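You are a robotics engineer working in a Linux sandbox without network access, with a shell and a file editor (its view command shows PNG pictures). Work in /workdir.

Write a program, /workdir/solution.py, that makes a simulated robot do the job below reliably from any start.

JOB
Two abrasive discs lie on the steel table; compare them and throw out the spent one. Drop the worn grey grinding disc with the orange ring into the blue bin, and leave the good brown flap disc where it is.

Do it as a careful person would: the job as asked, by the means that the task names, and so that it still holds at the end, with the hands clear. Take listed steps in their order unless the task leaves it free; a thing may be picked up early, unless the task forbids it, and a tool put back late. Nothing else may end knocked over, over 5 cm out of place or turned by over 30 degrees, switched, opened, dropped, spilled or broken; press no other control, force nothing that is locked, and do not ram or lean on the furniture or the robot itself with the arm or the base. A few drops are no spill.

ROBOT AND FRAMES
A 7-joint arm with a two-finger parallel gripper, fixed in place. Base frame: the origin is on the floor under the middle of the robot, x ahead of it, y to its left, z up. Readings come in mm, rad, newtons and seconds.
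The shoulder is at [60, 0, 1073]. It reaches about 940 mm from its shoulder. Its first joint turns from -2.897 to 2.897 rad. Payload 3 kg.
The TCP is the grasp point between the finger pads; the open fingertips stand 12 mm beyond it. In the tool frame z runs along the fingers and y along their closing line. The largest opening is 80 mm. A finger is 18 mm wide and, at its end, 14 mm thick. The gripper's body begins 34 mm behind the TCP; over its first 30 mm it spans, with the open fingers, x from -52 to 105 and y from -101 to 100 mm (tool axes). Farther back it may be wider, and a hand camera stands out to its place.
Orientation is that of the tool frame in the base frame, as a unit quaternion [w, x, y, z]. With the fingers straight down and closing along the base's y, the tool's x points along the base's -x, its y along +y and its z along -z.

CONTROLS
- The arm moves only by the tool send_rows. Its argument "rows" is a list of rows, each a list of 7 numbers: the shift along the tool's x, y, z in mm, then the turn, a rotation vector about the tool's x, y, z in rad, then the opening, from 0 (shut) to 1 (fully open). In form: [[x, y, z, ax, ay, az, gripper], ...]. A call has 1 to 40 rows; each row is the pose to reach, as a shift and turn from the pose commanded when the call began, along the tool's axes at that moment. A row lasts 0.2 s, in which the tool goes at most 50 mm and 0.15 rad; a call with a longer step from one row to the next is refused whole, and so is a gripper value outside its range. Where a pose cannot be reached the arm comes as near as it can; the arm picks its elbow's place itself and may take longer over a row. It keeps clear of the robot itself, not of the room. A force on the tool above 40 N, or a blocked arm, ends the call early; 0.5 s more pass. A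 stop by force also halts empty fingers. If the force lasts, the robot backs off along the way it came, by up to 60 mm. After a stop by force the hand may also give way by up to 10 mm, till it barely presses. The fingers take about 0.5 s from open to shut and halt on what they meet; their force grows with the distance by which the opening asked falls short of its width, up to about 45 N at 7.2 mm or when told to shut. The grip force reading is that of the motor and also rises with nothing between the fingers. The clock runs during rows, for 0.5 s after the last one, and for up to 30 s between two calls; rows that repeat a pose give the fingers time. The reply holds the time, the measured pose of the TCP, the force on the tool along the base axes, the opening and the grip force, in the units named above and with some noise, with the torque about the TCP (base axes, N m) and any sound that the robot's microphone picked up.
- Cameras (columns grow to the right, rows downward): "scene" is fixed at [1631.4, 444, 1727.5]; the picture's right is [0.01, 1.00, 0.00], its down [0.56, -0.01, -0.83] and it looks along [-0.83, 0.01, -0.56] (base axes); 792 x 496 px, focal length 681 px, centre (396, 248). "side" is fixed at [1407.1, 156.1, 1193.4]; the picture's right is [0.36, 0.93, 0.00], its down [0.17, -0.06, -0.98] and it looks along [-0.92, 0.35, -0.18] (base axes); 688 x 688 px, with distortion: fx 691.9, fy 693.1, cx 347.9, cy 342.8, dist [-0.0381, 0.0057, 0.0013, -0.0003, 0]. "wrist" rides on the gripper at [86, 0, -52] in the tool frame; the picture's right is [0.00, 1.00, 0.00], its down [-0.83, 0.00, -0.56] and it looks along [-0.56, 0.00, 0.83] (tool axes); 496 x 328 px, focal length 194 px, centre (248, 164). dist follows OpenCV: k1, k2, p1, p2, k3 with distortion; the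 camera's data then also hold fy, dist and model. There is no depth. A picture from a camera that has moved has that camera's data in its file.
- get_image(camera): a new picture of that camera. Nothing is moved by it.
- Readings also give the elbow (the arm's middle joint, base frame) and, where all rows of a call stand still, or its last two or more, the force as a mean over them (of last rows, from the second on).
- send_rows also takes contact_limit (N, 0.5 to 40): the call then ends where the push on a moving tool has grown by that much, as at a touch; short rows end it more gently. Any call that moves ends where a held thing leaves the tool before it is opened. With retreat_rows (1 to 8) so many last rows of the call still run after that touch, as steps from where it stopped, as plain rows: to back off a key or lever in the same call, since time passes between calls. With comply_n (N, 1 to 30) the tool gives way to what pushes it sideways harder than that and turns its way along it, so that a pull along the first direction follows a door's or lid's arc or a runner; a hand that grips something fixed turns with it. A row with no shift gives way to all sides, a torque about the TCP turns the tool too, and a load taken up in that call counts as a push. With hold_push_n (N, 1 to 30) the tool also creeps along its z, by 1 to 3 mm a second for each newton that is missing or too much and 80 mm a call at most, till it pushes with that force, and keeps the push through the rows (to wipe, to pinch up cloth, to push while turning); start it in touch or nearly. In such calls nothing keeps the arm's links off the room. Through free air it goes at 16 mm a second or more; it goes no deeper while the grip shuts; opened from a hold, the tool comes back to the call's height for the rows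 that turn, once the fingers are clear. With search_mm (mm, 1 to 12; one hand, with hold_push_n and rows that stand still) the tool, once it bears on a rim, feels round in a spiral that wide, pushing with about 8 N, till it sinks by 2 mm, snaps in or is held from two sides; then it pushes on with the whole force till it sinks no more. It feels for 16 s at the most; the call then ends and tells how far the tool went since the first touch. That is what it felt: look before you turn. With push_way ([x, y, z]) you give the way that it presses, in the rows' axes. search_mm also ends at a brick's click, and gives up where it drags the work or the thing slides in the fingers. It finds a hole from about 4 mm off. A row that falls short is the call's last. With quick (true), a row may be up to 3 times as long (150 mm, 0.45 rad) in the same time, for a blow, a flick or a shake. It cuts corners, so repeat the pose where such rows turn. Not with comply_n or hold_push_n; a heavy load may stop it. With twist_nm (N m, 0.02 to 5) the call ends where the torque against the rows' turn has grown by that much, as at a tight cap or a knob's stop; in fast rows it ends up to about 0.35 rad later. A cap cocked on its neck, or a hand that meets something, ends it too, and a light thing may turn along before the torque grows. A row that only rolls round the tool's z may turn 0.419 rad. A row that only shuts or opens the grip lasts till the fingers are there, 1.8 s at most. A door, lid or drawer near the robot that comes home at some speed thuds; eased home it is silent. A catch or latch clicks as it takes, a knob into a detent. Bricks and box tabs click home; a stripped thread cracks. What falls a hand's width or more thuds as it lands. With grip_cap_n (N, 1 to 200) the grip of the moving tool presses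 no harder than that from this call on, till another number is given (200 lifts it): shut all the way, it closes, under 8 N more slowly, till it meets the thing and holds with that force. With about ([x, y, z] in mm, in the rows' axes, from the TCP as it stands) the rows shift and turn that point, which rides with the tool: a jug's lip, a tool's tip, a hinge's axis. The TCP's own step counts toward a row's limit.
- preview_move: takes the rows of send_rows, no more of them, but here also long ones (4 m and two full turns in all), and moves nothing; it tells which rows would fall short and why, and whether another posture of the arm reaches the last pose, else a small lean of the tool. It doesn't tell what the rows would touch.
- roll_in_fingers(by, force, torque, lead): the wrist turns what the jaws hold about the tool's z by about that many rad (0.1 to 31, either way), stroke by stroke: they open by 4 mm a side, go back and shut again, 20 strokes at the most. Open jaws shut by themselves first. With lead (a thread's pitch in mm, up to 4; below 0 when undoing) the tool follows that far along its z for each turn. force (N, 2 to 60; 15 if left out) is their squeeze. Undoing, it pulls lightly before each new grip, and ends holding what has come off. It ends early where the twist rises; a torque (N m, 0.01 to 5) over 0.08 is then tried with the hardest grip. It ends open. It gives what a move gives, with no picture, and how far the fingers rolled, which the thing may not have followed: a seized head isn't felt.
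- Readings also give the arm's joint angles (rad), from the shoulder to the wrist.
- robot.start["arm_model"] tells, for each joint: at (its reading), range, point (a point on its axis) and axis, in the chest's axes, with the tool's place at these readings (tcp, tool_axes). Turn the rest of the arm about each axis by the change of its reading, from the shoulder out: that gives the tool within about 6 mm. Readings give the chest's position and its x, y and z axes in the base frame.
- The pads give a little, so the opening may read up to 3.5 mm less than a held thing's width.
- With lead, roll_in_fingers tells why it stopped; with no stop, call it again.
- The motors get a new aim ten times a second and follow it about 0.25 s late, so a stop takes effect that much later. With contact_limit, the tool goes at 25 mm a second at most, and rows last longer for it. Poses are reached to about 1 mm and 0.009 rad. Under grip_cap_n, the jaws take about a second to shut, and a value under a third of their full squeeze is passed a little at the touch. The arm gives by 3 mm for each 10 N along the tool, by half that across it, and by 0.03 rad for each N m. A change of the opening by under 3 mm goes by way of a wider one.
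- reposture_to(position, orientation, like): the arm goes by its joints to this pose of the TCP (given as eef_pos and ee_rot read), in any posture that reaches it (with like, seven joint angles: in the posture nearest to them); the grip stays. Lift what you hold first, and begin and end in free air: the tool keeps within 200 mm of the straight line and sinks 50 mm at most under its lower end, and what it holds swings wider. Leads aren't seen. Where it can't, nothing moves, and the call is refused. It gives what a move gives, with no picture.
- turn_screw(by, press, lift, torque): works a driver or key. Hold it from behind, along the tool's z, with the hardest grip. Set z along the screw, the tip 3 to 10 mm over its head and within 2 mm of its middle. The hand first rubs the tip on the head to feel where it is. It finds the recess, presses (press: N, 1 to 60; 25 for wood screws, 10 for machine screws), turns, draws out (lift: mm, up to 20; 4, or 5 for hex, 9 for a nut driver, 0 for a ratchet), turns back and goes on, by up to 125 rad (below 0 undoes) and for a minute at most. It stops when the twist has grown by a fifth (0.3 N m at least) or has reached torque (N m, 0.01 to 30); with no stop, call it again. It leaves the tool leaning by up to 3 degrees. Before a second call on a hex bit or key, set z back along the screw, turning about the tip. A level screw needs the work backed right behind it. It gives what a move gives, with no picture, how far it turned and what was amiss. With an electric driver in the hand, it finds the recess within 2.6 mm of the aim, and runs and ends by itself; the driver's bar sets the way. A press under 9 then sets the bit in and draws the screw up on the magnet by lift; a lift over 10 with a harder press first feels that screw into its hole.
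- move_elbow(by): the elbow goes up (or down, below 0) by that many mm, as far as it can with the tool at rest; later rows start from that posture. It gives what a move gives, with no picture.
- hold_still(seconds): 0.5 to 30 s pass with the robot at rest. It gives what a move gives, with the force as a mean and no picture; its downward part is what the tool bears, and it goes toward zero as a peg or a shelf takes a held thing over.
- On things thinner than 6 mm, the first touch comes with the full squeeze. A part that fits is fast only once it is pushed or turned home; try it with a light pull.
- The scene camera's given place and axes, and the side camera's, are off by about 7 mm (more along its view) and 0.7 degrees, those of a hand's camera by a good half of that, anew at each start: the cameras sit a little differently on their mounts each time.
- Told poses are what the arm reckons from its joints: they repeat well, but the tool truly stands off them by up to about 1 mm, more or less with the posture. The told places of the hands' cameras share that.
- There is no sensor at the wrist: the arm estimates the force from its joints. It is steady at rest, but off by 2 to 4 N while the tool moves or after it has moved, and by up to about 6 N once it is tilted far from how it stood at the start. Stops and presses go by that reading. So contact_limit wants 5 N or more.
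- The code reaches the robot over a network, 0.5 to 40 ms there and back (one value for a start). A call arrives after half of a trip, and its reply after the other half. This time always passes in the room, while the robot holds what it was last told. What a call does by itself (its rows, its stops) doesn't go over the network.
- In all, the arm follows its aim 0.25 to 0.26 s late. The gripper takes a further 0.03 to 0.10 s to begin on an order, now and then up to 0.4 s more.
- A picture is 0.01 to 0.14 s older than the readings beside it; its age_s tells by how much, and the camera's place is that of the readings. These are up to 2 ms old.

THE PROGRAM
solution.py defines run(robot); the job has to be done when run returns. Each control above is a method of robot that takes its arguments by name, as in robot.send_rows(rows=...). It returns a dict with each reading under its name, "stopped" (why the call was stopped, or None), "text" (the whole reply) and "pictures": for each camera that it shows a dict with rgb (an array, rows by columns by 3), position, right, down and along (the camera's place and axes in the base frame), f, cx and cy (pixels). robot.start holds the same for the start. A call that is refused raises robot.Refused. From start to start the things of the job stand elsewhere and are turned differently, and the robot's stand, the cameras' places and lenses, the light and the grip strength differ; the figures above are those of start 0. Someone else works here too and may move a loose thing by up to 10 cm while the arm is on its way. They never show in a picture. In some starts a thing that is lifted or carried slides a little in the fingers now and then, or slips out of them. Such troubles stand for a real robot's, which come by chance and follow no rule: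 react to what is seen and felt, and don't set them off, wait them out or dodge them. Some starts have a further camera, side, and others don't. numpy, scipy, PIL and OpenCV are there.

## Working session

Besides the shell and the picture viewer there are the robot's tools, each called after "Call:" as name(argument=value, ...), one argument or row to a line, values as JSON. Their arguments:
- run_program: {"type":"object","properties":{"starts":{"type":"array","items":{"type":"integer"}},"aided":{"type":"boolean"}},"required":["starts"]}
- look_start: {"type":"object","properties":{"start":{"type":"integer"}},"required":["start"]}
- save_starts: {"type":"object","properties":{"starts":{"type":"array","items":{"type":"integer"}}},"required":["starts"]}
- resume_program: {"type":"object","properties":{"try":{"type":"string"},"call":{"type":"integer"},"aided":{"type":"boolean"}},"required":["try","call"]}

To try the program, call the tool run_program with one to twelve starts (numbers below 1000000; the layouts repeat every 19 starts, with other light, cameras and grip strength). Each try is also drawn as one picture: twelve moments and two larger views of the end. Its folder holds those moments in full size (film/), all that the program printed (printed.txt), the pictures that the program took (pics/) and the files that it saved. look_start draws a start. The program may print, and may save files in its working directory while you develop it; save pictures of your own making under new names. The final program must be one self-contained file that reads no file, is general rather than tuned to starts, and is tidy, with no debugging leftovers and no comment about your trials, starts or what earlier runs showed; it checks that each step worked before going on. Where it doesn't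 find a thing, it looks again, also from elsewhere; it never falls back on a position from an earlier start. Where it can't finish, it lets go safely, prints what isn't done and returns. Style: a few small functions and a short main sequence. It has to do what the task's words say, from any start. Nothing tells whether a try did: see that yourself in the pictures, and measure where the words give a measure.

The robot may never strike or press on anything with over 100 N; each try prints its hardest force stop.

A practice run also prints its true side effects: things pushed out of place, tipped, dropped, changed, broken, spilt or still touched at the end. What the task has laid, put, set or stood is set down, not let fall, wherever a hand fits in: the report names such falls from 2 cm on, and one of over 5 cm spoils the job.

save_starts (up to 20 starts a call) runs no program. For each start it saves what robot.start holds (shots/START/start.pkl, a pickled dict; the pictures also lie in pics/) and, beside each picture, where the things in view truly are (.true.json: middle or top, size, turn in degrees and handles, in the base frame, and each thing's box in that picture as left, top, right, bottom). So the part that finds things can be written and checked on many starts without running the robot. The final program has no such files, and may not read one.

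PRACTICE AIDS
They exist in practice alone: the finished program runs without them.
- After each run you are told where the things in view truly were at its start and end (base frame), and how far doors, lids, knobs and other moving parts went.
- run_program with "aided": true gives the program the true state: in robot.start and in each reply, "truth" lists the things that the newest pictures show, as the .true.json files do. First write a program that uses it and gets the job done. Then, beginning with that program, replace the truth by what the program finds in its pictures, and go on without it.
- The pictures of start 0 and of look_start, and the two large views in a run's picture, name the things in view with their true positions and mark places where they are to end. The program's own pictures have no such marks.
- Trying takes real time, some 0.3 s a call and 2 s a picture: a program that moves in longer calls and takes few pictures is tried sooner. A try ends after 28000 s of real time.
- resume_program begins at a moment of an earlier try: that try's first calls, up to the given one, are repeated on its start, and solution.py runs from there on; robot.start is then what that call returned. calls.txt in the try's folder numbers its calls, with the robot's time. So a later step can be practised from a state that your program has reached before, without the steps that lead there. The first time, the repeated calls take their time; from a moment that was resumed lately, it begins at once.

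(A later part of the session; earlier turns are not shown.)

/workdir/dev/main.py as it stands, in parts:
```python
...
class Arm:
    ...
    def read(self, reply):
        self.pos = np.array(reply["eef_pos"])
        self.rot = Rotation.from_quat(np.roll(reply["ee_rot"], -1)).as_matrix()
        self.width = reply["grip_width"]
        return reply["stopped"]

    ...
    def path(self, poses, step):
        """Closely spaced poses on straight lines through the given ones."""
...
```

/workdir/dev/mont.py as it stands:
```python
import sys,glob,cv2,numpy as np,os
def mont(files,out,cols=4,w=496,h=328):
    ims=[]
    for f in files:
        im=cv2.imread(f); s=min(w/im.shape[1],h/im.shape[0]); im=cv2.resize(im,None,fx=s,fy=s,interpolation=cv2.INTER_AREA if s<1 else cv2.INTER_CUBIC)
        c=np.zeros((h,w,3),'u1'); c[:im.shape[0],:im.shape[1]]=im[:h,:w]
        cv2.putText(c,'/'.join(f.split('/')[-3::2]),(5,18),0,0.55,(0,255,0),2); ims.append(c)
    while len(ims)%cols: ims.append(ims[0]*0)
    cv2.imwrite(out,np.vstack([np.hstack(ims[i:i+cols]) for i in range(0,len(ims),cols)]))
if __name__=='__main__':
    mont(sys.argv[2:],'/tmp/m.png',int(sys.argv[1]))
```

```bash
cd /workdir; grep -v best_ring runs/007_start16/log.txt | cut -c1-330 | head -60
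```

```text
1 get_image {'camera': 'scene'} g<picture<survey [('worn', [607.0, 576.0, 805.0], -29.0, 0), ('offc', [715.0, 448.0, 862.0], -44.0, 0), ('four', [573.0, 771.0, 803.0], -135.0, 0)]
2 get_image {'camera': 'side'} g<picture<survey [('worn', [607.0, 576.0, 805.0], -29.0, 0), ('offc', [715.0, 448.0, 862.0], -44.0, 0), ('four', [573.0, 771.0, 803.0], -135.0, 0)]
       find_bin 0.1s Bin(centre=([726.1, 454.1, 800. ]), angle=(0.811109018137053))
3 reposture_to g<reposture<overview t 2.2 p [392.5, 346.2, 1129.9] F [2.5, -0.6, -1.3] w 80.2 q [0.71, -0.24, 0.09, 2.18, 0.02, 1.2, -0.02] 
4 get_image {'camera': 'wrist'} g<picture<overview [('worn', [607.0, 576.0, 805.0], -29.0, 0), ('offc', [715.0, 448.0, 862.0], -44.0, 0), ('four', [573.0, 771.0, 803.0], -135.0, 0), ('plyw', [666.0, 419.0, 813.0], -24.0, 0)]
       find_bin 0.0s Bin(centre=([708. , 446.5, 800. ]), angle=(0.7756497603675525))
       find_edge 0.3s Edge(inward=([0.7, 0.7, 0. ]), along=([-0.7,  0.7,  0. ]), point=([482.4, 447.8, 800. ]), extent=([-225.6,  225.6]))
5 send_rows g<follow<move t 5.2 p [499.9, 465.9, 1000.6] F [2.1, -1.0, -0.8] w 80.2 q [0.72, 0.35, 0.1, 1.79, -0.04, 1.01, 0.05] 
6 get_image {'camera': 'wrist'} g<picture<slide_to_edge [('worn', [607.0, 576.0, 805.0], -29.0, 0), ('offc', [715.0, 448.0, 862.0], -44.0, 0), ('four', [573.0, 771.0, 803.0], -135.0, 0), ('plyw', [666.0, 419.0, 813.0], -24.0, 0), ('plyw', [729.0, 434.0, 813.0], -69.0, 0), ('plyw', [750.0, 498.0, 813.0], -32.0, 0)]
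       find_edge 0.3s Edge(inward=([0.7, 0.7, 0. ]), along=([-0.7,  0.7,  0. ]), point=([484.4, 453. , 800. ]), extent=([-225.6,  225.6]))
       find_bin 0.1s Bin(centre=([709.1, 452.9, 800. ]), angle=(0.7494086521211194))
       find_clutter 0.0s 101
       plan_route 0.0s [[603.5 571.5 807. ] [603.5 571.5 807. ] [403.4 569.9 807. ]]
       plan_press 0.2s (([0., 0., 0.]), ([ 0.7, -0.7,  0. ]))
7 send_rows g<follow<move t 10.1 p [599.2, 568.0, 952.0] F [2.0, -0.4, -1.3] w 8.4 q [0.89, 0.89, -0.13, 1.03, 0.1, 1.18, 1.55] 
8 send_rows g<follow<move t 11.3 p [604.1, 571.4, 916.2] F [2.7, -1.0, -0.9] w 8.4 q [0.88, 0.96, -0.12, 1.0, 0.11, 1.15, 1.56] 
9 send_rows g<follow<feel t 17.0 p [603.4, 570.9, 822.5] F [0.8, -1.5, 0.5] w 8.4 q [0.87, 1.1, -0.11, 1.0, 0.12, 1.02, 1.55] STOP stopped in row 26: the force on the tool changed by as much as was asked; the commanded pose now lies on the row's line, as far along as the tool got
      TEXT ["stopped in row 26: the force on the tool changed by as much as was asked; the commanded pose now lies on the row's line, as far along as the tool got"]
10 get_image {'camera': 'wrist'} g<picture<drag [('worn', [607.0, 576.0, 805.0], -29.0, 0), ('offc', [715.0, 448.0, 862.0], -44.0, 0), ('four', [573.0, 771.0, 803.0], -135.0, 0), ('plyw', [750.0, 498.0, 813.0], -32.0, 0), ('plyw', [666.0, 419.0, 813.0], -24.0, 0), ('plyw', [729.0, 434.0, 813.0], -69.0, 0)]
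11 send_rows g<follow<move t 23.6 p [406.0, 571.1, 822.6] F [7.4, 0.2, 8.8] w 8.0 q [1.12, 0.68, -0.1, 1.77, 0.09, 0.65, 1.76] 
12 send_rows g<follow<move t 24.3 p [404.1, 570.6, 822.5] F [7.5, 1.1, 11.2] w 7.6 q [1.13, 0.68, -0.1, 1.77, 0.09, 0.65, 1.77] 
13 send_rows g<follow<move t 25.5 p [400.7, 569.2, 830.7] F [1.9, -0.6, -0.5] w 8.4 q [1.13, 0.65, -0.1, 1.79, 0.09, 0.67, 1.77] 
14 send_rows g<follow<move t 27.2 p [401.4, 569.3, 945.4] F [1.2, -0.7, -1.3] w 80.2 q [1.14, 0.46, -0.12, 1.77, 0.06, 0.88, 1.78] 
15 send_rows g<follow<move t 31.5 p [404.2, 569.4, 1000.9] F [1.5, -0.8, -0.5] w 80.2 q [0.91, 0.42, 0.14, 1.68, -0.06, 1.05, 0.28] 
16 get_image {'camera': 'wrist'} g<picture<slide_to_edge [('worn', [406.0, 575.0, 805.0], -29.0, 0), ('offc', [715.0, 448.0, 862.0], -44.0, 0), ('four', [573.0, 771.0, 803.0], -135.0, 0), ('plyw', [666.0, 419.0, 813.0], -24.0, 0), ('plyw', [729.0, 434.0, 813.0], -69.0, 0), ('plyw', [750.0, 498.0, 813.0], -32.0, 0)]
       find_edge 0.3s Edge(inward=([0.7, 0.7, 0. ]), along=([-0.7,  0.7,  0. ]), point=([384.5, 554. , 800. ]), extent=([-229.2,  229.2]))
       find_bin 0.1s Bin(centre=([707.8, 451.3, 800. ]), angle=(0.7745910740129758))
       find_clutter 0.0s 216
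       plan_route 0.0s [[405.  574.5 807. ] [405.  574.5 807. ] [402.2 571.7 807. ]]
17 send_rows g<follow<move t 36.3 p [403.7, 569.7, 1000.7] F [1.4, -1.1, -1.1] w 80.2 q [0.73, 0.44, 0.34, 1.67, -0.16, 1.06, -1.23] 
18 get_image {'camera': 'wrist'} g<picture<check_camera [('worn', [406.0, 575.0, 805.0], -29.0, 0), ('offc', [715.0, 448.0, 862.0], -44.0, 0), ('four', [573.0, 771.0, 803.0], -135.0, 0), ('plyw', [666.0, 419.0, 813.0], -24.0, 0), ('plyw', [729.0, 434.0, 813.0], -69.0, 0), ('plyw', [750.0, 498.0, 813.0], -32.0, 0)]
       check_camera 0.0s (([405., 574., 807.]), Edge(inward=([0.7, 0.7, 0. ]), along=([-0.7,  0.7,  0. ]), point=([384.5, 553.5, 800. ]), extent=([-229.2,  229.2])))
19 send_rows g<follow<move t 38.1 p [323.5, 491.8, 1000.2] F [2.6, -0.4, 0.0] w 80.2 q [0.69, 0.12, 0.39, 2.12, -0.05, 0.91, -1.24] 
20 reposture_to g<reposture<pinch t 42.5 p [323.3, 492.1, 915.0] F [3.7, -0.5, 0.4] w 80.2 q [1.42, 0.32, -0.19, 2.55, -2.67, 1.29, 1.5] 
21 get_image {'camera': 'wrist'} g<picture<pinch [('worn', [406.0, 575.0, 805.0], -29.0, 0), ('offc', [715.0, 448.0, 862.0], -44.0, 0), ('four', [573.0, 771.0, 803.0], -135.0, 0), ('plyw', [666.0, 419.0, 813.0], -24.0, 0), ('plyw', [729.0, 434.0, 813.0], -69.0, 0), ('plyw', [750.0, 498.0, 813.0], -32.0, 0)]
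22 send_rows g<follow<move t 44.3 p [340.5, 508.8, 804.5] F [2.9, 1.2, 0.4] w 44.1 q [1.4, 0.7, -0.16, 2.35, -2.65, 1.43, 1.62] 
23 send_rows g<follow<feel t 47.4 p [372.3, 541.7, 804.6] F [1.7, 0.2, 0.0] w 44.1 q [1.36, 0.74, -0.18, 2.21, -2.69, 1.34, 1.6] 
24 send_rows g<set_grip<pinch t 49.4 p [372.1, 541.5, 804.9] F [1.5, -0.2, 1.1] w 9.5 q [1.36, 0.74, -0.18, 2.21, -2.68, 1.34, 1.59] 
      TEXT ['mean force: [2.06, -0.25, 0.54]']
25 send_rows g<follow<move t 50.7 p [372.6, 541.2, 826.4] F [3.6, 0.5, -2.0] w 9.5 q [1.36, 0.68, -0.18, 2.24, -2.69, 1.31, 1.58] 
26 send_rows g<follow<move t 56.0 p [427.5, 599.3, 1052.4] F [1.1, -1.7, -1.5] w 9.1 q [0.57, 0.58, 0.6, 1.4, -0.34, 1.27, -1.15] 
27 send_rows g<follow<move t 58.3 p [474.4, 568.2, 1055.9] F [1.7, -0.6, -2.1] w 0.0 q [0.58, 0.55, 0.48, 1.39, -0.26, 1.26, -0.61] STOP stopped in row 9: the held thing left the tool; the commanded pose is now the measured one
      TEXT ['heard: thud', 'stopped in row 9: the held thing left the tool; the commanded pose is now the measured one']
28 send_rows g<set_grip<clear_away t 60.5 p [474.0, 569.1, 1056.2] F [1.4, -0.3, -2.1] w 80.2 q [0.58, 0.55, 0.48, 1.39, -0.26, 1.26, -0.61] 
      TEXT ['mean force: [1.45, -0.18, -2.07]']
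29 send_rows g<follow<clear_away t 62.2 p [473.9, 568.9, 1105.6] F [2.1, -0.4, -0.8] w 80.2 q [0.59, 0.54, 0.49, 1.28, -0.25, 1.38, -0.62] 
      TEXT ['mean force: [2.1, -0.71, -0.82]']
30 get_image {'camera': 'scene'} g<picture<survey [('worn', [455.0, 578.0, 862.0], -64.0, 90), ('offc', [715.0, 448.0, 862.0], -44.0, 0), ('four', [573.0, 771.0, 803.0], -135.0, 0), ('plyw', [666.0, 419.0, 813.0], -24.0, 0), ('plyw', [750.0, 498.0, 813.0], -32.0, 0), ('plyw', [729.0, 434.0, 813.0], -69.0, 0)]
31 get_image {'camera': 'side'} g<picture<survey [('worn', [455.0, 578.0, 862.0], -64.0, 90), ('offc', [715.0, 448.0, 862.0], -44.0, 0), ('four', [573.0, 771.0, 803.0], -135.0, 0), ('plyw', [666.0, 419.0, 813.0], -24.0, 0), ('plyw', [750.0, 498.0, 813.0], -32.0, 0), ('plyw', [729.0, 434.0, 813.0], -69.0, 0)]
       find_bin 0.0s Bin(centre=([725.9, 454. , 800. ]), angle=(0.8115816974848639))
32 reposture_to g<reposture<overview t 65.0 p [456.5, 269.6, 1129.7] F [1.9, 0.3, 0.0] w 80.2 q [0.53, -0.24, 0.07, 2.19, 0.02, 1.2, -0.01] 
33 get_image {'camera': 'wrist'} g<picture<overview [('worn', [455.0, 578.0, 862.0], -64.0, 90), ('offc', [715.0, 448.0, 862.0], -44.0, 0), ('four', [573.0, 771.0, 803.0], -135.0, 0), ('plyw', [666.0, 419.0, 813.0], -24.0, 0), ('plyw', [729.0, 434.0, 813.0], -69.0, 0)]
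       find_bin 0.1s Bin(centre=([710.1, 443.8, 800. ]), angle=(0.7832053411407992))
34 send_rows g<follow<move t 69.4 p [653.0, 451.9, 1070.9] F [0.7, -1.4, -0.6] w 80.2 q [0.64, 0.69, 0.03, 1.05, -0.03, 1.4, 1.45] 
35 get_image {'camera': 'wrist'} g<picture<view_bin [('worn', [455.0, 578.0, 862.0], -64.0, 90), ('offc', [715.0, 448.0, 862.0], -44.0, 0), ('four', [573.0, 771.0, 803.0], -135.0, 0), ('plyw', [666.0, 419.0, 813.0], -24.0, 0), ('plyw', [729.0, 434.0, 813.0], -69.0, 0), ('plyw', [750.0, 498.0, 813.0], -32.0, 0)]
       find_bin 0.1s Bin(centre=([710. , 444.2, 800. ]), angle=(0.7992623795772954))
       disc_in_bin 0.1s False
36 reposture_to g<reposture<overview t 72.2 p [234.2, 447.0, 1129.7] F [2.2, -1.2, -0.7] w 80.2 q [1.11, -0.25, 0.08, 2.19, 0.02, 1.19, -0.01] 
37 get_image {'camera': 'wrist'} g<picture<overview [('worn', [455.0, 578.0, 862.0], -64.0, 90), ('offc', [715.0, 448.0, 862.0], -44.0, 0), ('four', [573.0, 771.0, 803.0], -135.0, 0)]
       find_bin 0.0s Bin(centre=([705.2, 447.9, 800. ]), angle=(0.7840480620806857))
```

View /workdir/runs/007_start16/film.png

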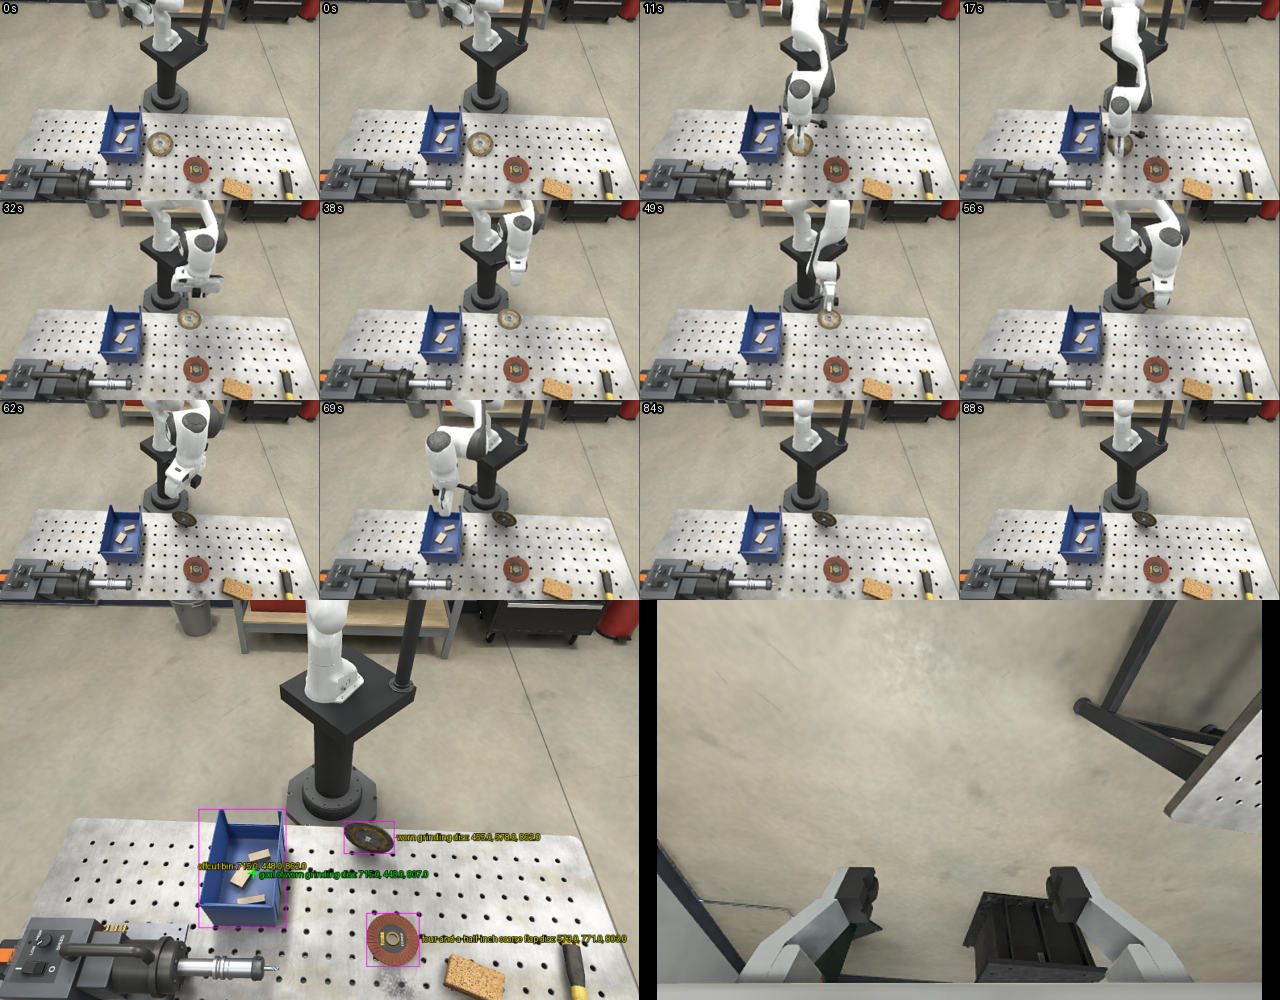

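Call:
run_program(
  starts=[3,5,7,8,9,10,13,14,17,18,35,54],
  aided=true,
)

```text
start 3: the program ran to its end; ended at 106 s after 61 calls; force stops 0; side effects: none; picture: runs/008_start3/film.png
truly, at the start (base frame, mm): worn grinding disc middle [274.0, 782.0, 805.0], turned 162.0 degrees; offcut bin middle [618.0, 373.0, 862.0], turned -154.0 degrees; four-and-a-half-inch coarse flap disc middle [581.0, 721.0, 803.0], turned 65.0 degrees
truly, at the end (base frame, mm): worn grinding disc middle [631.0, 363.0, 827.0], turned 10.0 degrees; offcut bin middle [618.0, 373.0, 862.0], turned -154.0 degrees; four-and-a-half-inch coarse flap disc middle [581.0, 721.0, 803.0], turned 65.0 degrees
truly, parts that move: drill spindle turns from 0 (shut) to 360 (open) degrees: -0 at the start, -0 to -0 on the way, -0 at the end
Starting over: the worn disc is not in sight.
Not done: the worn disc was not seen in the bin.

start 5: the program ran to its end; ended at 68 s after 36 calls; force stops 0; side effects: none; picture: runs/008_start5/film.png
truly, at the start (base frame, mm): worn grinding disc middle [438.0, 580.0, 805.0], turned 73.0 degrees; offcut bin middle [670.0, 419.0, 862.0], turned 117.0 degrees; four-and-a-half-inch coarse flap disc middle [634.0, 667.0, 803.0], turned 147.0 degrees; plywood offcut middle [621.0, 383.0, 813.0], turned 129.0 degrees; plywood offcut middle [661.0, 437.0, 813.0], turned 92.0 degrees
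truly, at the end (base frame, mm): worn grinding disc middle [689.0, 432.0, 827.0], turned 46.0 degrees; offcut bin middle [670.0, 419.0, 862.0], turned 117.0 degrees; four-and-a-half-inch coarse flap disc middle [634.0, 667.0, 803.0], turned 147.0 degrees; plywood offcut middle [710.0, 412.0, 813.0], turned 125.0 degrees; plywood offcut middle [661.0, 436.0, 813.0], turned 91.0 degrees; plywood offcut middle [621.0, 383.0, 813.0], turned 129.0 degrees; drill spindle middle [876.0, 525.0, 862.0], turned to -0.0 degrees (shut 0.0, open 360.0); drill tool head middle [1040.0, 347.0, 890.0], turned -133.0 degrees; drill head speed dial middle [1100.0, 281.0, 936.0], turned to -45.0 degrees (shut -45.0, open 45.0)
truly, parts that move: drill spindle turns from 0 (shut) to 360 (open) degrees: -0 at the start, -0 to -0 on the way, -0 at the end; drill head speed dial turns from -45 (shut) to 45 (open) degrees: -45 at the start, -45 to -45 on the way, -45 at the end; drill head rocker switch turns from -12 (shut) to 12 (open) degrees: -12 at the start, -12 to -12 on the way, -12 at the end
The worn disc is in the bin.

start 7: the program ran to its end; ended at 80 s after 45 calls; force stops 0; side effects: none; picture: runs/008_start7/film.png
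truly, at the start (base frame, mm): worn grinding disc middle [338.0, 669.0, 805.0], turned 47.0 degrees; offcut bin middle [607.0, 430.0, 862.0], turned -84.0 degrees; four-and-a-half-inch coarse flap disc middle [545.0, 709.0, 803.0], turned 163.0 degrees
truly, at the end (base frame, mm): worn grinding disc middle [625.0, 425.0, 827.0], turned 0.0 degrees; offcut bin middle [607.0, 430.0, 862.0], turned -84.0 degrees; four-and-a-half-inch coarse flap disc middle [545.0, 709.0, 803.0], turned 163.0 degrees; plywood offcut middle [550.0, 439.0, 813.0], turned -64.0 degrees; drill spindle middle [806.0, 525.0, 862.0], turned to -0.0 degrees (shut 0.0, open 360.0); drill tool head middle [969.0, 347.0, 890.0], turned -133.0 degrees
truly, parts that move: drill spindle turns from 0 (shut) to 360 (open) degrees: -0 at the start, -0 to -0 on the way, -0 at the end; drill head speed dial turns from -45 (shut) to 45 (open) degrees: -45 at the start, -45 to -45 on the way, -45 at the end; drill head rocker switch turns from -12 (shut) to 12 (open) degrees: -12 at the start, -12 to -12 on the way, -12 at the end
The worn disc is in the bin.

start 8: the program ran to its end; ended at 98 s after 53 calls; force stops 0; side effects: none; picture: runs/008_start8/film.png
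truly, at the start (base frame, mm): worn grinding disc middle [223.0, 762.0, 805.0], turned 25.0 degrees; offcut bin middle [577.0, 475.0, 862.0], turned -30.0 degrees; four-and-a-half-inch coarse flap disc middle [479.0, 692.0, 803.0], turned 26.0 degrees; plywood offcut middle [537.0, 435.0, 813.0], turned -10.0 degrees
truly, at the end (base frame, mm): worn grinding disc middle [568.0, 474.0, 827.0], turned 87.0 degrees; offcut bin middle [577.0, 475.0, 862.0], turned -30.0 degrees; four-and-a-half-inch coarse flap disc middle [479.0, 692.0, 803.0], turned 26.0 degrees
truly, parts that move: drill spindle turns from 0 (shut) to 360 (open) degrees: -0 at the start, -0 to -0 on the way, -0 at the end
Starting over: the worn disc is not in sight.
Not done: the worn disc was not seen in the bin.

start 9: the program ran to its end; ended at 66 s after 36 calls; force stops 0; side effects: none; picture: runs/008_start9/film.png
truly, at the start (base frame, mm): worn grinding disc middle [334.0, 631.0, 805.0], turned 25.0 degrees; offcut bin middle [675.0, 336.0, 862.0], turned 96.0 degrees; four-and-a-half-inch coarse flap disc middle [707.0, 638.0, 803.0], turned -174.0 degrees
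truly, at the end (base frame, mm): worn grinding disc middle [687.0, 342.0, 827.0], turned 30.0 degrees; offcut bin middle [675.0, 333.0, 862.0], turned 96.0 degrees; four-and-a-half-inch coarse flap disc middle [707.0, 638.0, 803.0], turned -174.0 degrees; plywood offcut middle [651.0, 335.0, 813.0], turned 81.0 degrees; plywood offcut middle [724.0, 316.0, 813.0], turned 140.0 degrees; plywood offcut middle [616.0, 318.0, 813.0], turned 108.0 degrees; drill spindle middle [841.0, 560.0, 862.0], turned to -0.0 degrees (shut 0.0, open 360.0); drill tool head middle [1005.0, 382.0, 890.0], turned -133.0 degrees
truly, parts that move: drill spindle turns from 0 (shut) to 360 (open) degrees: -0 at the start, -0 to -0 on the way, -0 at the end; drill head speed dial turns from -45 (shut) to 45 (open) degrees: -45 at the start, -45 to -45 on the way, -45 at the end; drill head rocker switch turns from -12 (shut) to 12 (open) degrees: -12 at the start, -12 to -12 on the way, -12 at the end
The worn disc is in the bin.

start 10: the program ran to its end; ended at 79 s after 46 calls; force stops 0; side effects: none; picture: runs/008_start10/film.png
truly, at the start (base frame, mm): worn grinding disc middle [379.0, 645.0, 805.0], turned -31.0 degrees; offcut bin middle [728.0, 376.0, 862.0], turned 47.0 degrees; four-and-a-half-inch coarse flap disc middle [648.0, 660.0, 803.0], turned 37.0 degrees
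truly, at the end (base frame, mm): worn grinding disc middle [490.0, 418.0, 862.0], turned 110.0 degrees; offcut bin middle [728.0, 376.0, 862.0], turned 47.0 degrees; four-and-a-half-inch coarse flap disc middle [648.0, 660.0, 803.0], turned 37.0 degrees
truly, parts that move: drill spindle turns from 0 (shut) to 360 (open) degrees: -0 at the start, -0 to -0 on the way, -0 at the end
Starting over: the disc slipped out of the fingers.
Starting over: the worn disc is not in sight.
Not done: the worn disc was not seen in the bin.

start 13: the program ran to its end; ended at 78 s after 39 calls; force stops 0; side effects: none; picture: runs/008_start13/film.png
truly, at the start (base frame, mm): worn grinding disc middle [352.0, 724.0, 805.0], turned 95.0 degrees; offcut bin middle [707.0, 376.0, 862.0], turned -137.0 degrees; four-and-a-half-inch coarse flap disc middle [579.0, 746.0, 803.0], turned -163.0 degrees
truly, at the end (base frame, mm): worn grinding disc middle [730.0, 362.0, 822.0], turned -5.0 degrees; offcut bin middle [707.0, 376.0, 862.0], turned -137.0 degrees; four-and-a-half-inch coarse flap disc middle [579.0, 746.0, 803.0], turned -163.0 degrees; plywood offcut middle [663.0, 378.0, 813.0], turned 174.0 degrees; plywood offcut middle [682.0, 442.0, 813.0], turned -115.0 degrees; drill spindle middle [841.0, 560.0, 862.0], turned to -0.0 degrees (shut 0.0, open 360.0); drill tool head middle [1005.0, 383.0, 890.0], turned -133.0 degrees; drill head speed dial middle [1065.0, 316.0, 936.0], turned to -45.0 degrees (shut -45.0, open 45.0)
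truly, parts that move: drill spindle turns from 0 (shut) to 360 (open) degrees: -0 at the start, -0 to -0 on the way, -0 at the end; drill head speed dial turns from -45 (shut) to 45 (open) degrees: -45 at the start, -45 to -45 on the way, -45 at the end; drill head rocker switch turns from -12 (shut) to 12 (open) degrees: -12 at the start, -12 to -12 on the way, -12 at the end; pack one catch turns from 0 (shut) to 9 (open) degrees: -0 at the start, -0 to -0 on the way, -0 at the end
The worn disc is in the bin.

start 14: the program ran to its end; ended at 79 s after 44 calls; force stops 0; side effects: none; picture: runs/008_start14/film.png
truly, at the start (base frame, mm): worn grinding disc middle [322.0, 717.0, 805.0], turned -18.0 degrees; offcut bin middle [581.0, 489.0, 862.0], turned 147.0 degrees; four-and-a-half-inch coarse flap disc middle [578.0, 734.0, 803.0], turned 51.0 degrees; plywood offcut middle [557.0, 434.0, 813.0], turned 159.0 degrees; plywood offcut middle [565.0, 500.0, 813.0], turned 122.0 degrees
truly, at the end (base frame, mm): worn grinding disc middle [402.0, 670.0, 805.0], turned -107.0 degrees; offcut bin middle [581.0, 489.0, 862.0], turned 147.0 degrees; four-and-a-half-inch coarse flap disc middle [578.0, 734.0, 803.0], turned 51.0 degrees
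truly, parts that move: drill spindle turns from 0 (shut) to 360 (open) degrees: -0 at the start, -0 to -0 on the way, -0 at the end
Starting over: the disc slipped out of the fingers.
Starting over: the worn disc is not in sight.
Not done: the worn disc was not seen in the bin.

start 17: the program ran to its end; ended at 68 s after 36 calls; force stops 0; side effects: none; picture: runs/008_start17/film.png
truly, at the start (base frame, mm): worn grinding disc middle [467.0, 636.0, 805.0], turned 155.0 degrees; offcut bin middle [655.0, 410.0, 862.0], turned 73.0 degrees; four-and-a-half-inch coarse flap disc middle [675.0, 677.0, 803.0], turned 139.0 degrees
truly, at the end (base frame, mm): worn grinding disc middle [656.0, 416.0, 827.0], turned 88.0 degrees; offcut bin middle [655.0, 410.0, 862.0], turned 73.0 degrees; four-and-a-half-inch coarse flap disc middle [675.0, 677.0, 803.0], turned 139.0 degrees; plywood offcut middle [654.0, 383.0, 813.0], turned 69.0 degrees; plywood offcut middle [630.0, 434.0, 813.0], turned 31.0 degrees; plywood offcut middle [579.0, 419.0, 813.0], turned 88.0 degrees; drill spindle middle [841.0, 560.0, 862.0], turned to -0.0 degrees (shut 0.0, open 360.0); drill tool head middle [1005.0, 382.0, 890.0], turned -133.0 degrees
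truly, parts that move: drill spindle turns from 0 (shut) to 360 (open) degrees: -0 at the start, -0 to -0 on the way, -0 at the end; drill head speed dial turns from -45 (shut) to 45 (open) degrees: -45 at the start, -45 to -45 on the way, -45 at the end; drill head rocker switch turns from -12 (shut) to 12 (open) degrees: -12 at the start, -12 to -12 on the way, -12 at the end
The worn disc is in the bin.

start 18: the program ran to its end; ended at 65 s after 36 calls; force stops 0; side effects: none; picture: runs/008_start18/film.png
truly, at the start (base frame, mm): worn grinding disc middle [373.0, 652.0, 805.0], turned -120.0 degrees; offcut bin middle [601.0, 506.0, 862.0], turned -124.0 degrees; four-and-a-half-inch coarse flap disc middle [849.0, 725.0, 803.0], turned -107.0 degrees
truly, at the end (base frame, mm): worn grinding disc middle [610.0, 503.0, 827.0], turned 155.0 degrees; offcut bin middle [601.0, 506.0, 862.0], turned -124.0 degrees; four-and-a-half-inch coarse flap disc middle [849.0, 725.0, 803.0], turned -107.0 degrees; plywood offcut middle [558.0, 554.0, 813.0], turned -105.0 degrees; drill spindle middle [912.0, 560.0, 862.0], turned to -0.0 degrees (shut 0.0, open 360.0)
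truly, parts that move: drill spindle turns from 0 (shut) to 360 (open) degrees: -0 at the start, -0 to -0 on the way, -0 at the end
The worn disc is in the bin.

start 35: the program ran to its end; ended at 108 s after 54 calls; force stops 0; side effects: none; picture: runs/008_start35/film.png
truly, at the start (base frame, mm): worn grinding disc middle [607.0, 576.0, 805.0], turned -29.0 degrees; offcut bin middle [715.0, 448.0, 862.0], turned -44.0 degrees; four-and-a-half-inch coarse flap disc middle [573.0, 771.0, 803.0], turned -135.0 degrees
truly, at the end (base frame, mm): worn grinding disc middle [731.0, 459.0, 827.0], turned 124.0 degrees; offcut bin middle [715.0, 448.0, 862.0], turned -44.0 degrees; four-and-a-half-inch coarse flap disc middle [573.0, 771.0, 803.0], turned -135.0 degrees
truly, parts that move: drill spindle turns from 0 (shut) to 360 (open) degrees: -0 at the start, -0 to -0 on the way, -0 at the end; drill head speed dial turns from -45 (shut) to 45 (open) degrees: -45 at the start, -45 to -45 on the way, -45 at the end; drill head rocker switch turns from -12 (shut) to 12 (open) degrees: -12 at the start, -12 to -12 on the way, -12 at the end
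Starting over: the worn disc is not in sight.
Not done: the worn disc was not seen in the bin.

start 54: the program ran to its end; ended at 108 s after 54 calls; force stops 0; side effects: none; picture: runs/008_start54/film.png
truly, at the start (base frame, mm): worn grinding disc middle [607.0, 576.0, 805.0], turned -29.0 degrees; offcut bin middle [715.0, 448.0, 862.0], turned -44.0 degrees; four-and-a-half-inch coarse flap disc middle [573.0, 771.0, 803.0], turned -135.0 degrees
truly, at the end (base frame, mm): worn grinding disc middle [731.0, 476.0, 823.0], turned 123.0 degrees; offcut bin middle [716.0, 449.0, 862.0], turned -44.0 degrees; four-and-a-half-inch coarse flap disc middle [573.0, 771.0, 803.0], turned -135.0 degrees
truly, parts that move: drill spindle turns from 0 (shut) to 360 (open) degrees: -0 at the start, -0 to -0 on the way, -0 at the end; drill head speed dial turns from -45 (shut) to 45 (open) degrees: -45 at the start, -45 to -45 on the way, -45 at the end; drill head rocker switch turns from -12 (shut) to 12 (open) degrees: -12 at the start, -12 to -12 on the way, -12 at the end
Starting over: the worn disc is not in sight.
Not done: the worn disc was not seen in the bin.
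```

```bash
cd /workdir; for s in 10 14; do echo == $s; grep -v best_ring runs/008_start$s/log.txt | cut -c1-300 | grep -A9 "set_grip<pinch"; done; echo; grep -h "follow<move" runs/00[78]_start*/log.txt | awk '{for(i=1;i<=NF;i++) if($i=="w") print $(i+1)}' | sort -n | uniq -c | head -30; for d in runs/00[78]_start*; do echo $d $(grep -c "picture<drag" $d/log.txt) $(grep "picture<" $d/log.txt | grep -o "('worn', [^)]*)" | uniq | head -8| tr -d "'" | sed 's/worn, //g; s/\.0//g'); done
```

```text
== 10
23 send_rows g<set_grip<pinch t 39.6 p [288.0, 556.7, 804.8] F [0.2, -1.9, -1.6] w 9.5 q [1.53, 0.73, -0.15, 2.25, -2.5, 1.37, 1.55] 
      TEXT ['mean force: [0.3, -2.01, -1.67]']
24 send_rows g<follow<move t 40.9 p [288.0, 556.6, 826.7] F [-0.1, -0.5, -3.5] w 9.5 q [1.53, 0.66, -0.16, 2.28, -2.5, 1.35, 1.52] 
25 send_rows g<follow<move t 45.3 p [344.7, 613.2, 1051.6] F [0.1, -0.9, -2.3] w 9.5 q [0.94, 0.42, 0.24, 1.55, -0.1, 1.18, -1.17] 
26 send_rows g<follow<move t 47.9 p [522.9, 477.0, 1062.0] F [1.9, -1.4, -0.6] w 0.0 q [0.75, 0.36, 0.06, 1.6, -0.02, 1.18, -0.72] STOP stopped in row 11: the held thing left the tool; the commanded pose is now the measured one
      TEXT ['heard: thud', 'stopped in row 11: the held thing left the tool; the commanded pose is now the measured one']
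27 send_rows g<set_grip<clear_away t 50.0 p [520.8, 479.7, 1062.5] F [1.0, -0.3, -0.4] w 80.1 q [0.76, 0.37, 0.06, 1.59, -0.02, 1.18, -0.72] 
      TEXT ['mean force: [1.09, -0.36, -0.38]']
28 send_rows g<follow<clear_away t 51.8 p [521.2, 479.1, 1112.3] F [-0.9, 0.0, -0.3] w 80.1 q [0.75, 0.35, 0.07, 1.5, -0.02, 1.3, -0.72] 
      TEXT ['mean force: [-0.88, -0.15, -0.35]']
== 14
23 send_rows g<set_grip<pinch t 41.6 p [221.0, 619.5, 804.6] F [-0.3, 0.5, -1.0] w 9.4 q [1.72, 0.8, -0.2, 2.08, -2.31, 1.28, 1.46] 
      TEXT ['mean force: [-0.15, 0.39, -0.97]']
24 send_rows g<follow<move t 43.0 p [220.9, 619.6, 827.4] F [0.4, 1.8, -2.7] w 9.4 q [1.72, 0.73, -0.2, 2.11, -2.32, 1.26, 1.44] 
25 send_rows g<follow<move t 47.3 p [276.9, 676.0, 1051.2] F [-1.2, -0.1, -2.8] w 9.4 q [1.02, 0.55, 0.31, 1.38, -0.17, 1.24, -1.01] 
26 send_rows g<follow<move t 49.9 p [350.9, 629.1, 1057.0] F [0.4, 0.2, -0.6] w 0.0 q [0.99, 0.47, 0.18, 1.45, -0.09, 1.22, -0.36] STOP stopped in row 11: the held thing left the tool; the commanded pose is now the measured one
      TEXT ['heard: thud', 'stopped in row 11: the held thing left the tool; the commanded pose is now the measured one']
27 send_rows g<set_grip<clear_away t 52.1 p [349.9, 629.4, 1056.9] F [-1.2, 0.4, -1.1] w 80.0 q [0.99, 0.47, 0.18, 1.45, -0.09, 1.22, -0.36] 
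      TEXT ['mean force: [-1.17, 0.57, -1.06]']
28 send_rows g<follow<clear_away t 53.8 p [350.1, 629.5, 1107.0] F [0.1, -0.2, -1.9] w 80.0 q [0.99, 0.46, 0.19, 1.35, -0.09, 1.34, -0.37] 
      TEXT ['mean force: [-0.04, -0.24, -1.8]']

      3 0.0
      4 7.0
      5 7.3
     11 7.5
     10 7.6
      3 7.7
     17 7.8
      8 7.9
      2 8.0
     13 8.1
     17 8.2
      3 8.3
      3 8.4
      4 8.9
      1 9.1
     17 9.2
      4 9.3
     35 9.4
     24 9.5
      1 43.5
      2 43.6
      1 43.7
      1 43.8
      5 43.9
      7 44.0
      3 44.1
      7 79.5
     17 79.6
      8 79.7
     12 79.8
runs/007_start1 1 ([352, 774, 805], 137, 0) ([242, 662, 805], 134, 0) ([686, 289, 1025], 101, 90) ([737, 339, 1009], 100, 69) ([668, 321, 821], 98, 12)
runs/007_start11 1 ([476, 582, 805], -20, 0) ([399, 576, 805], -20, 0) ([690, 396, 1025], -93, 90) ([794, 460, 1009], -79, 69) ([699, 470, 825], -70, 16)
runs/007_start12 2 ([362, 595, 805], -70, 0) ([362, 596, 805], -70, 0) ([304, 537, 805], -70, 0) ([300, 533, 805], -70, 0) ([623, 192, 1024], -126, 90) ([701, 204, 1007], -134, 70) ([648, 239, 827], -150, 0)
runs/007_start15 1 ([436, 586, 805], 117, 0) ([437, 587, 805], 117, 0) ([365, 544, 805], 117, 0) ([599, 514, 1026], -37, 90) ([716, 573, 1010], -34, 116) ([663, 513, 824], -22, 165)
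runs/007_start16 1 ([607, 576, 805], -29, 0) ([406, 575, 805], -29, 0) ([455, 578, 862], -64, 90)
runs/007_start2 1 ([295, 646, 805], 143, 0) ([275, 627, 805], 141, 0) ([673, 427, 1027], 56, 90) ([755, 437, 1010], 60, 69) ([708, 472, 827], 53, 0)
runs/007_start4 2 ([370, 825, 805], 134, 0) ([257, 754, 805], 134, 0) ([257, 755, 805], 134, 0) ([238, 736, 805], 132, 0) ([461, 561, 1025], 57, 90) ([540, 564, 1007], 54, 69) ([511, 586, 827], 53, 0)
runs/007_start6 1 ([421, 652, 805], -51, 0) ([422, 652, 805], -51, 0) ([335, 566, 805], -51, 0) ([588, 432, 1028], 154, 90) ([646, 470, 1010], 156, 111) ([629, 418, 827], 157, 180)
runs/008_start10 1 ([379, 645, 805], -31, 0) ([321, 589, 805], -31, 0) ([490, 418, 862], 110, 90)
runs/008_start13 1 ([352, 724, 805], 95, 0) ([267, 640, 805], 94, 0) ([607, 404, 1024], -47, 90) ([676, 348, 1024], 43, 90) ([745, 333, 1008], 26, 69) ([730, 362, 822], -5, 13)
runs/008_start14 1 ([322, 717, 805], -18, 0) ([323, 717, 805], -18, 0) ([255, 649, 805], -18, 0) ([402, 670, 805], -107, 180)
runs/008_start17 1 ([467, 636, 805], 155, 0) ([467, 637, 805], 155, 0) ([357, 541, 805], 154, 0) ([651, 366, 1026], 78, 90) ([707, 395, 1009], 80, 69) ([656, 416, 827], 88, 0)
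runs/008_start18 1 ([373, 652, 805], -120, 0) ([374, 652, 805], -120, 0) ([338, 632, 805], -120, 0) ([588, 469, 1026], -119, 90) ([651, 471, 1008], -176, 70) ([610, 503, 827], 155, 0)
runs/008_start3 2 ([274, 782, 805], 162, 0) ([203, 710, 805], 157, 0) ([198, 706, 805], 157, 0) ([575, 350, 1027], 26, 90) ([591, 429, 1010], 17, 111) ([631, 363, 827], 10, 180)
runs/008_start35 1 ([607, 576, 805], -29, 0) ([392, 576, 805], -29, 0) ([658, 445, 1026], 135, 90) ([757, 490, 1009], 130, 111) ([731, 459, 827], 124, 180)
runs/008_start5 1 ([438, 580, 805], 73, 0) ([439, 580, 805], 73, 0) ([368, 535, 805], 73, 0) ([681, 382, 1025], 116, 90) ([723, 444, 1010], 83, 69) ([689, 432, 827], 46, 0)
runs/008_start54 1 ([607, 576, 805], -29, 0) ([400, 571, 805], -29, 0) ([655, 448, 1028], 134, 90) ([755, 490, 1010], 129, 111) ([731, 476, 823], 123, 166)
runs/008_start7 2 ([338, 669, 805], 47, 0) ([256, 585, 805], 40, 0) ([252, 582, 805], 40, 0) ([611, 386, 1027], -82, 90) ([665, 436, 1010], -9, 70) ([625, 425, 827], 0, 0)
runs/008_start8 1 ([223, 762, 805], 25, 0) ([223, 763, 805], 25, 0) ([146, 686, 805], 21, 0) ([556, 489, 1025], 148, 90) ([606, 526, 1009], 110, 111) ([568, 474, 827], 87, 180)
runs/008_start9 1 ([334, 631, 805], 25, 0) ([303, 600, 805], 25, 0) ([684, 293, 1025], -84, 90) ([732, 342, 1008], -40, 69) ([687, 342, 827], 30, 0)
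```

```bash
cd /workdir; python3 - <<'E'
import re,glob,sys
sys.path.insert(0,'dev')
from mont import mont
fs=[]
for d in ['007_start6','007_start15','008_start3','008_start8','007_start1','008_start13','008_start54','008_start9']:
    L=open(f'runs/{d}/log.txt').read().split('\n')
    k=-1;rel=False
    pics=sorted(glob.glob(f'runs/{d}/pics/*.png'))[0:]
    pics=[p for p in pics if '/000_' not in p]
    for l in L:
        if 'set_grip<release' in l: rel=True
        if ' get_image ' in l:
            k+=1
            if rel: fs.append(pics[k]);break
for d in ['008_start14','008_start10']:
    L=open(f'runs/{d}/log.txt').read().split('\n')
    k=-1;rel=False;n=0
    pics=[p for p in sorted(glob.glob(f'runs/{d}/pics/*.png')) if '/000_' not in p]
    for l in L:
        if 'left the tool' in l: rel=True
        if ' get_image ' in l:
            k+=1
            if rel and 'wrist' in l and n<2: fs.append(pics[k]);n+=1
mont(fs,'/tmp/m.png',3)
E
```

```text
(no output)
```

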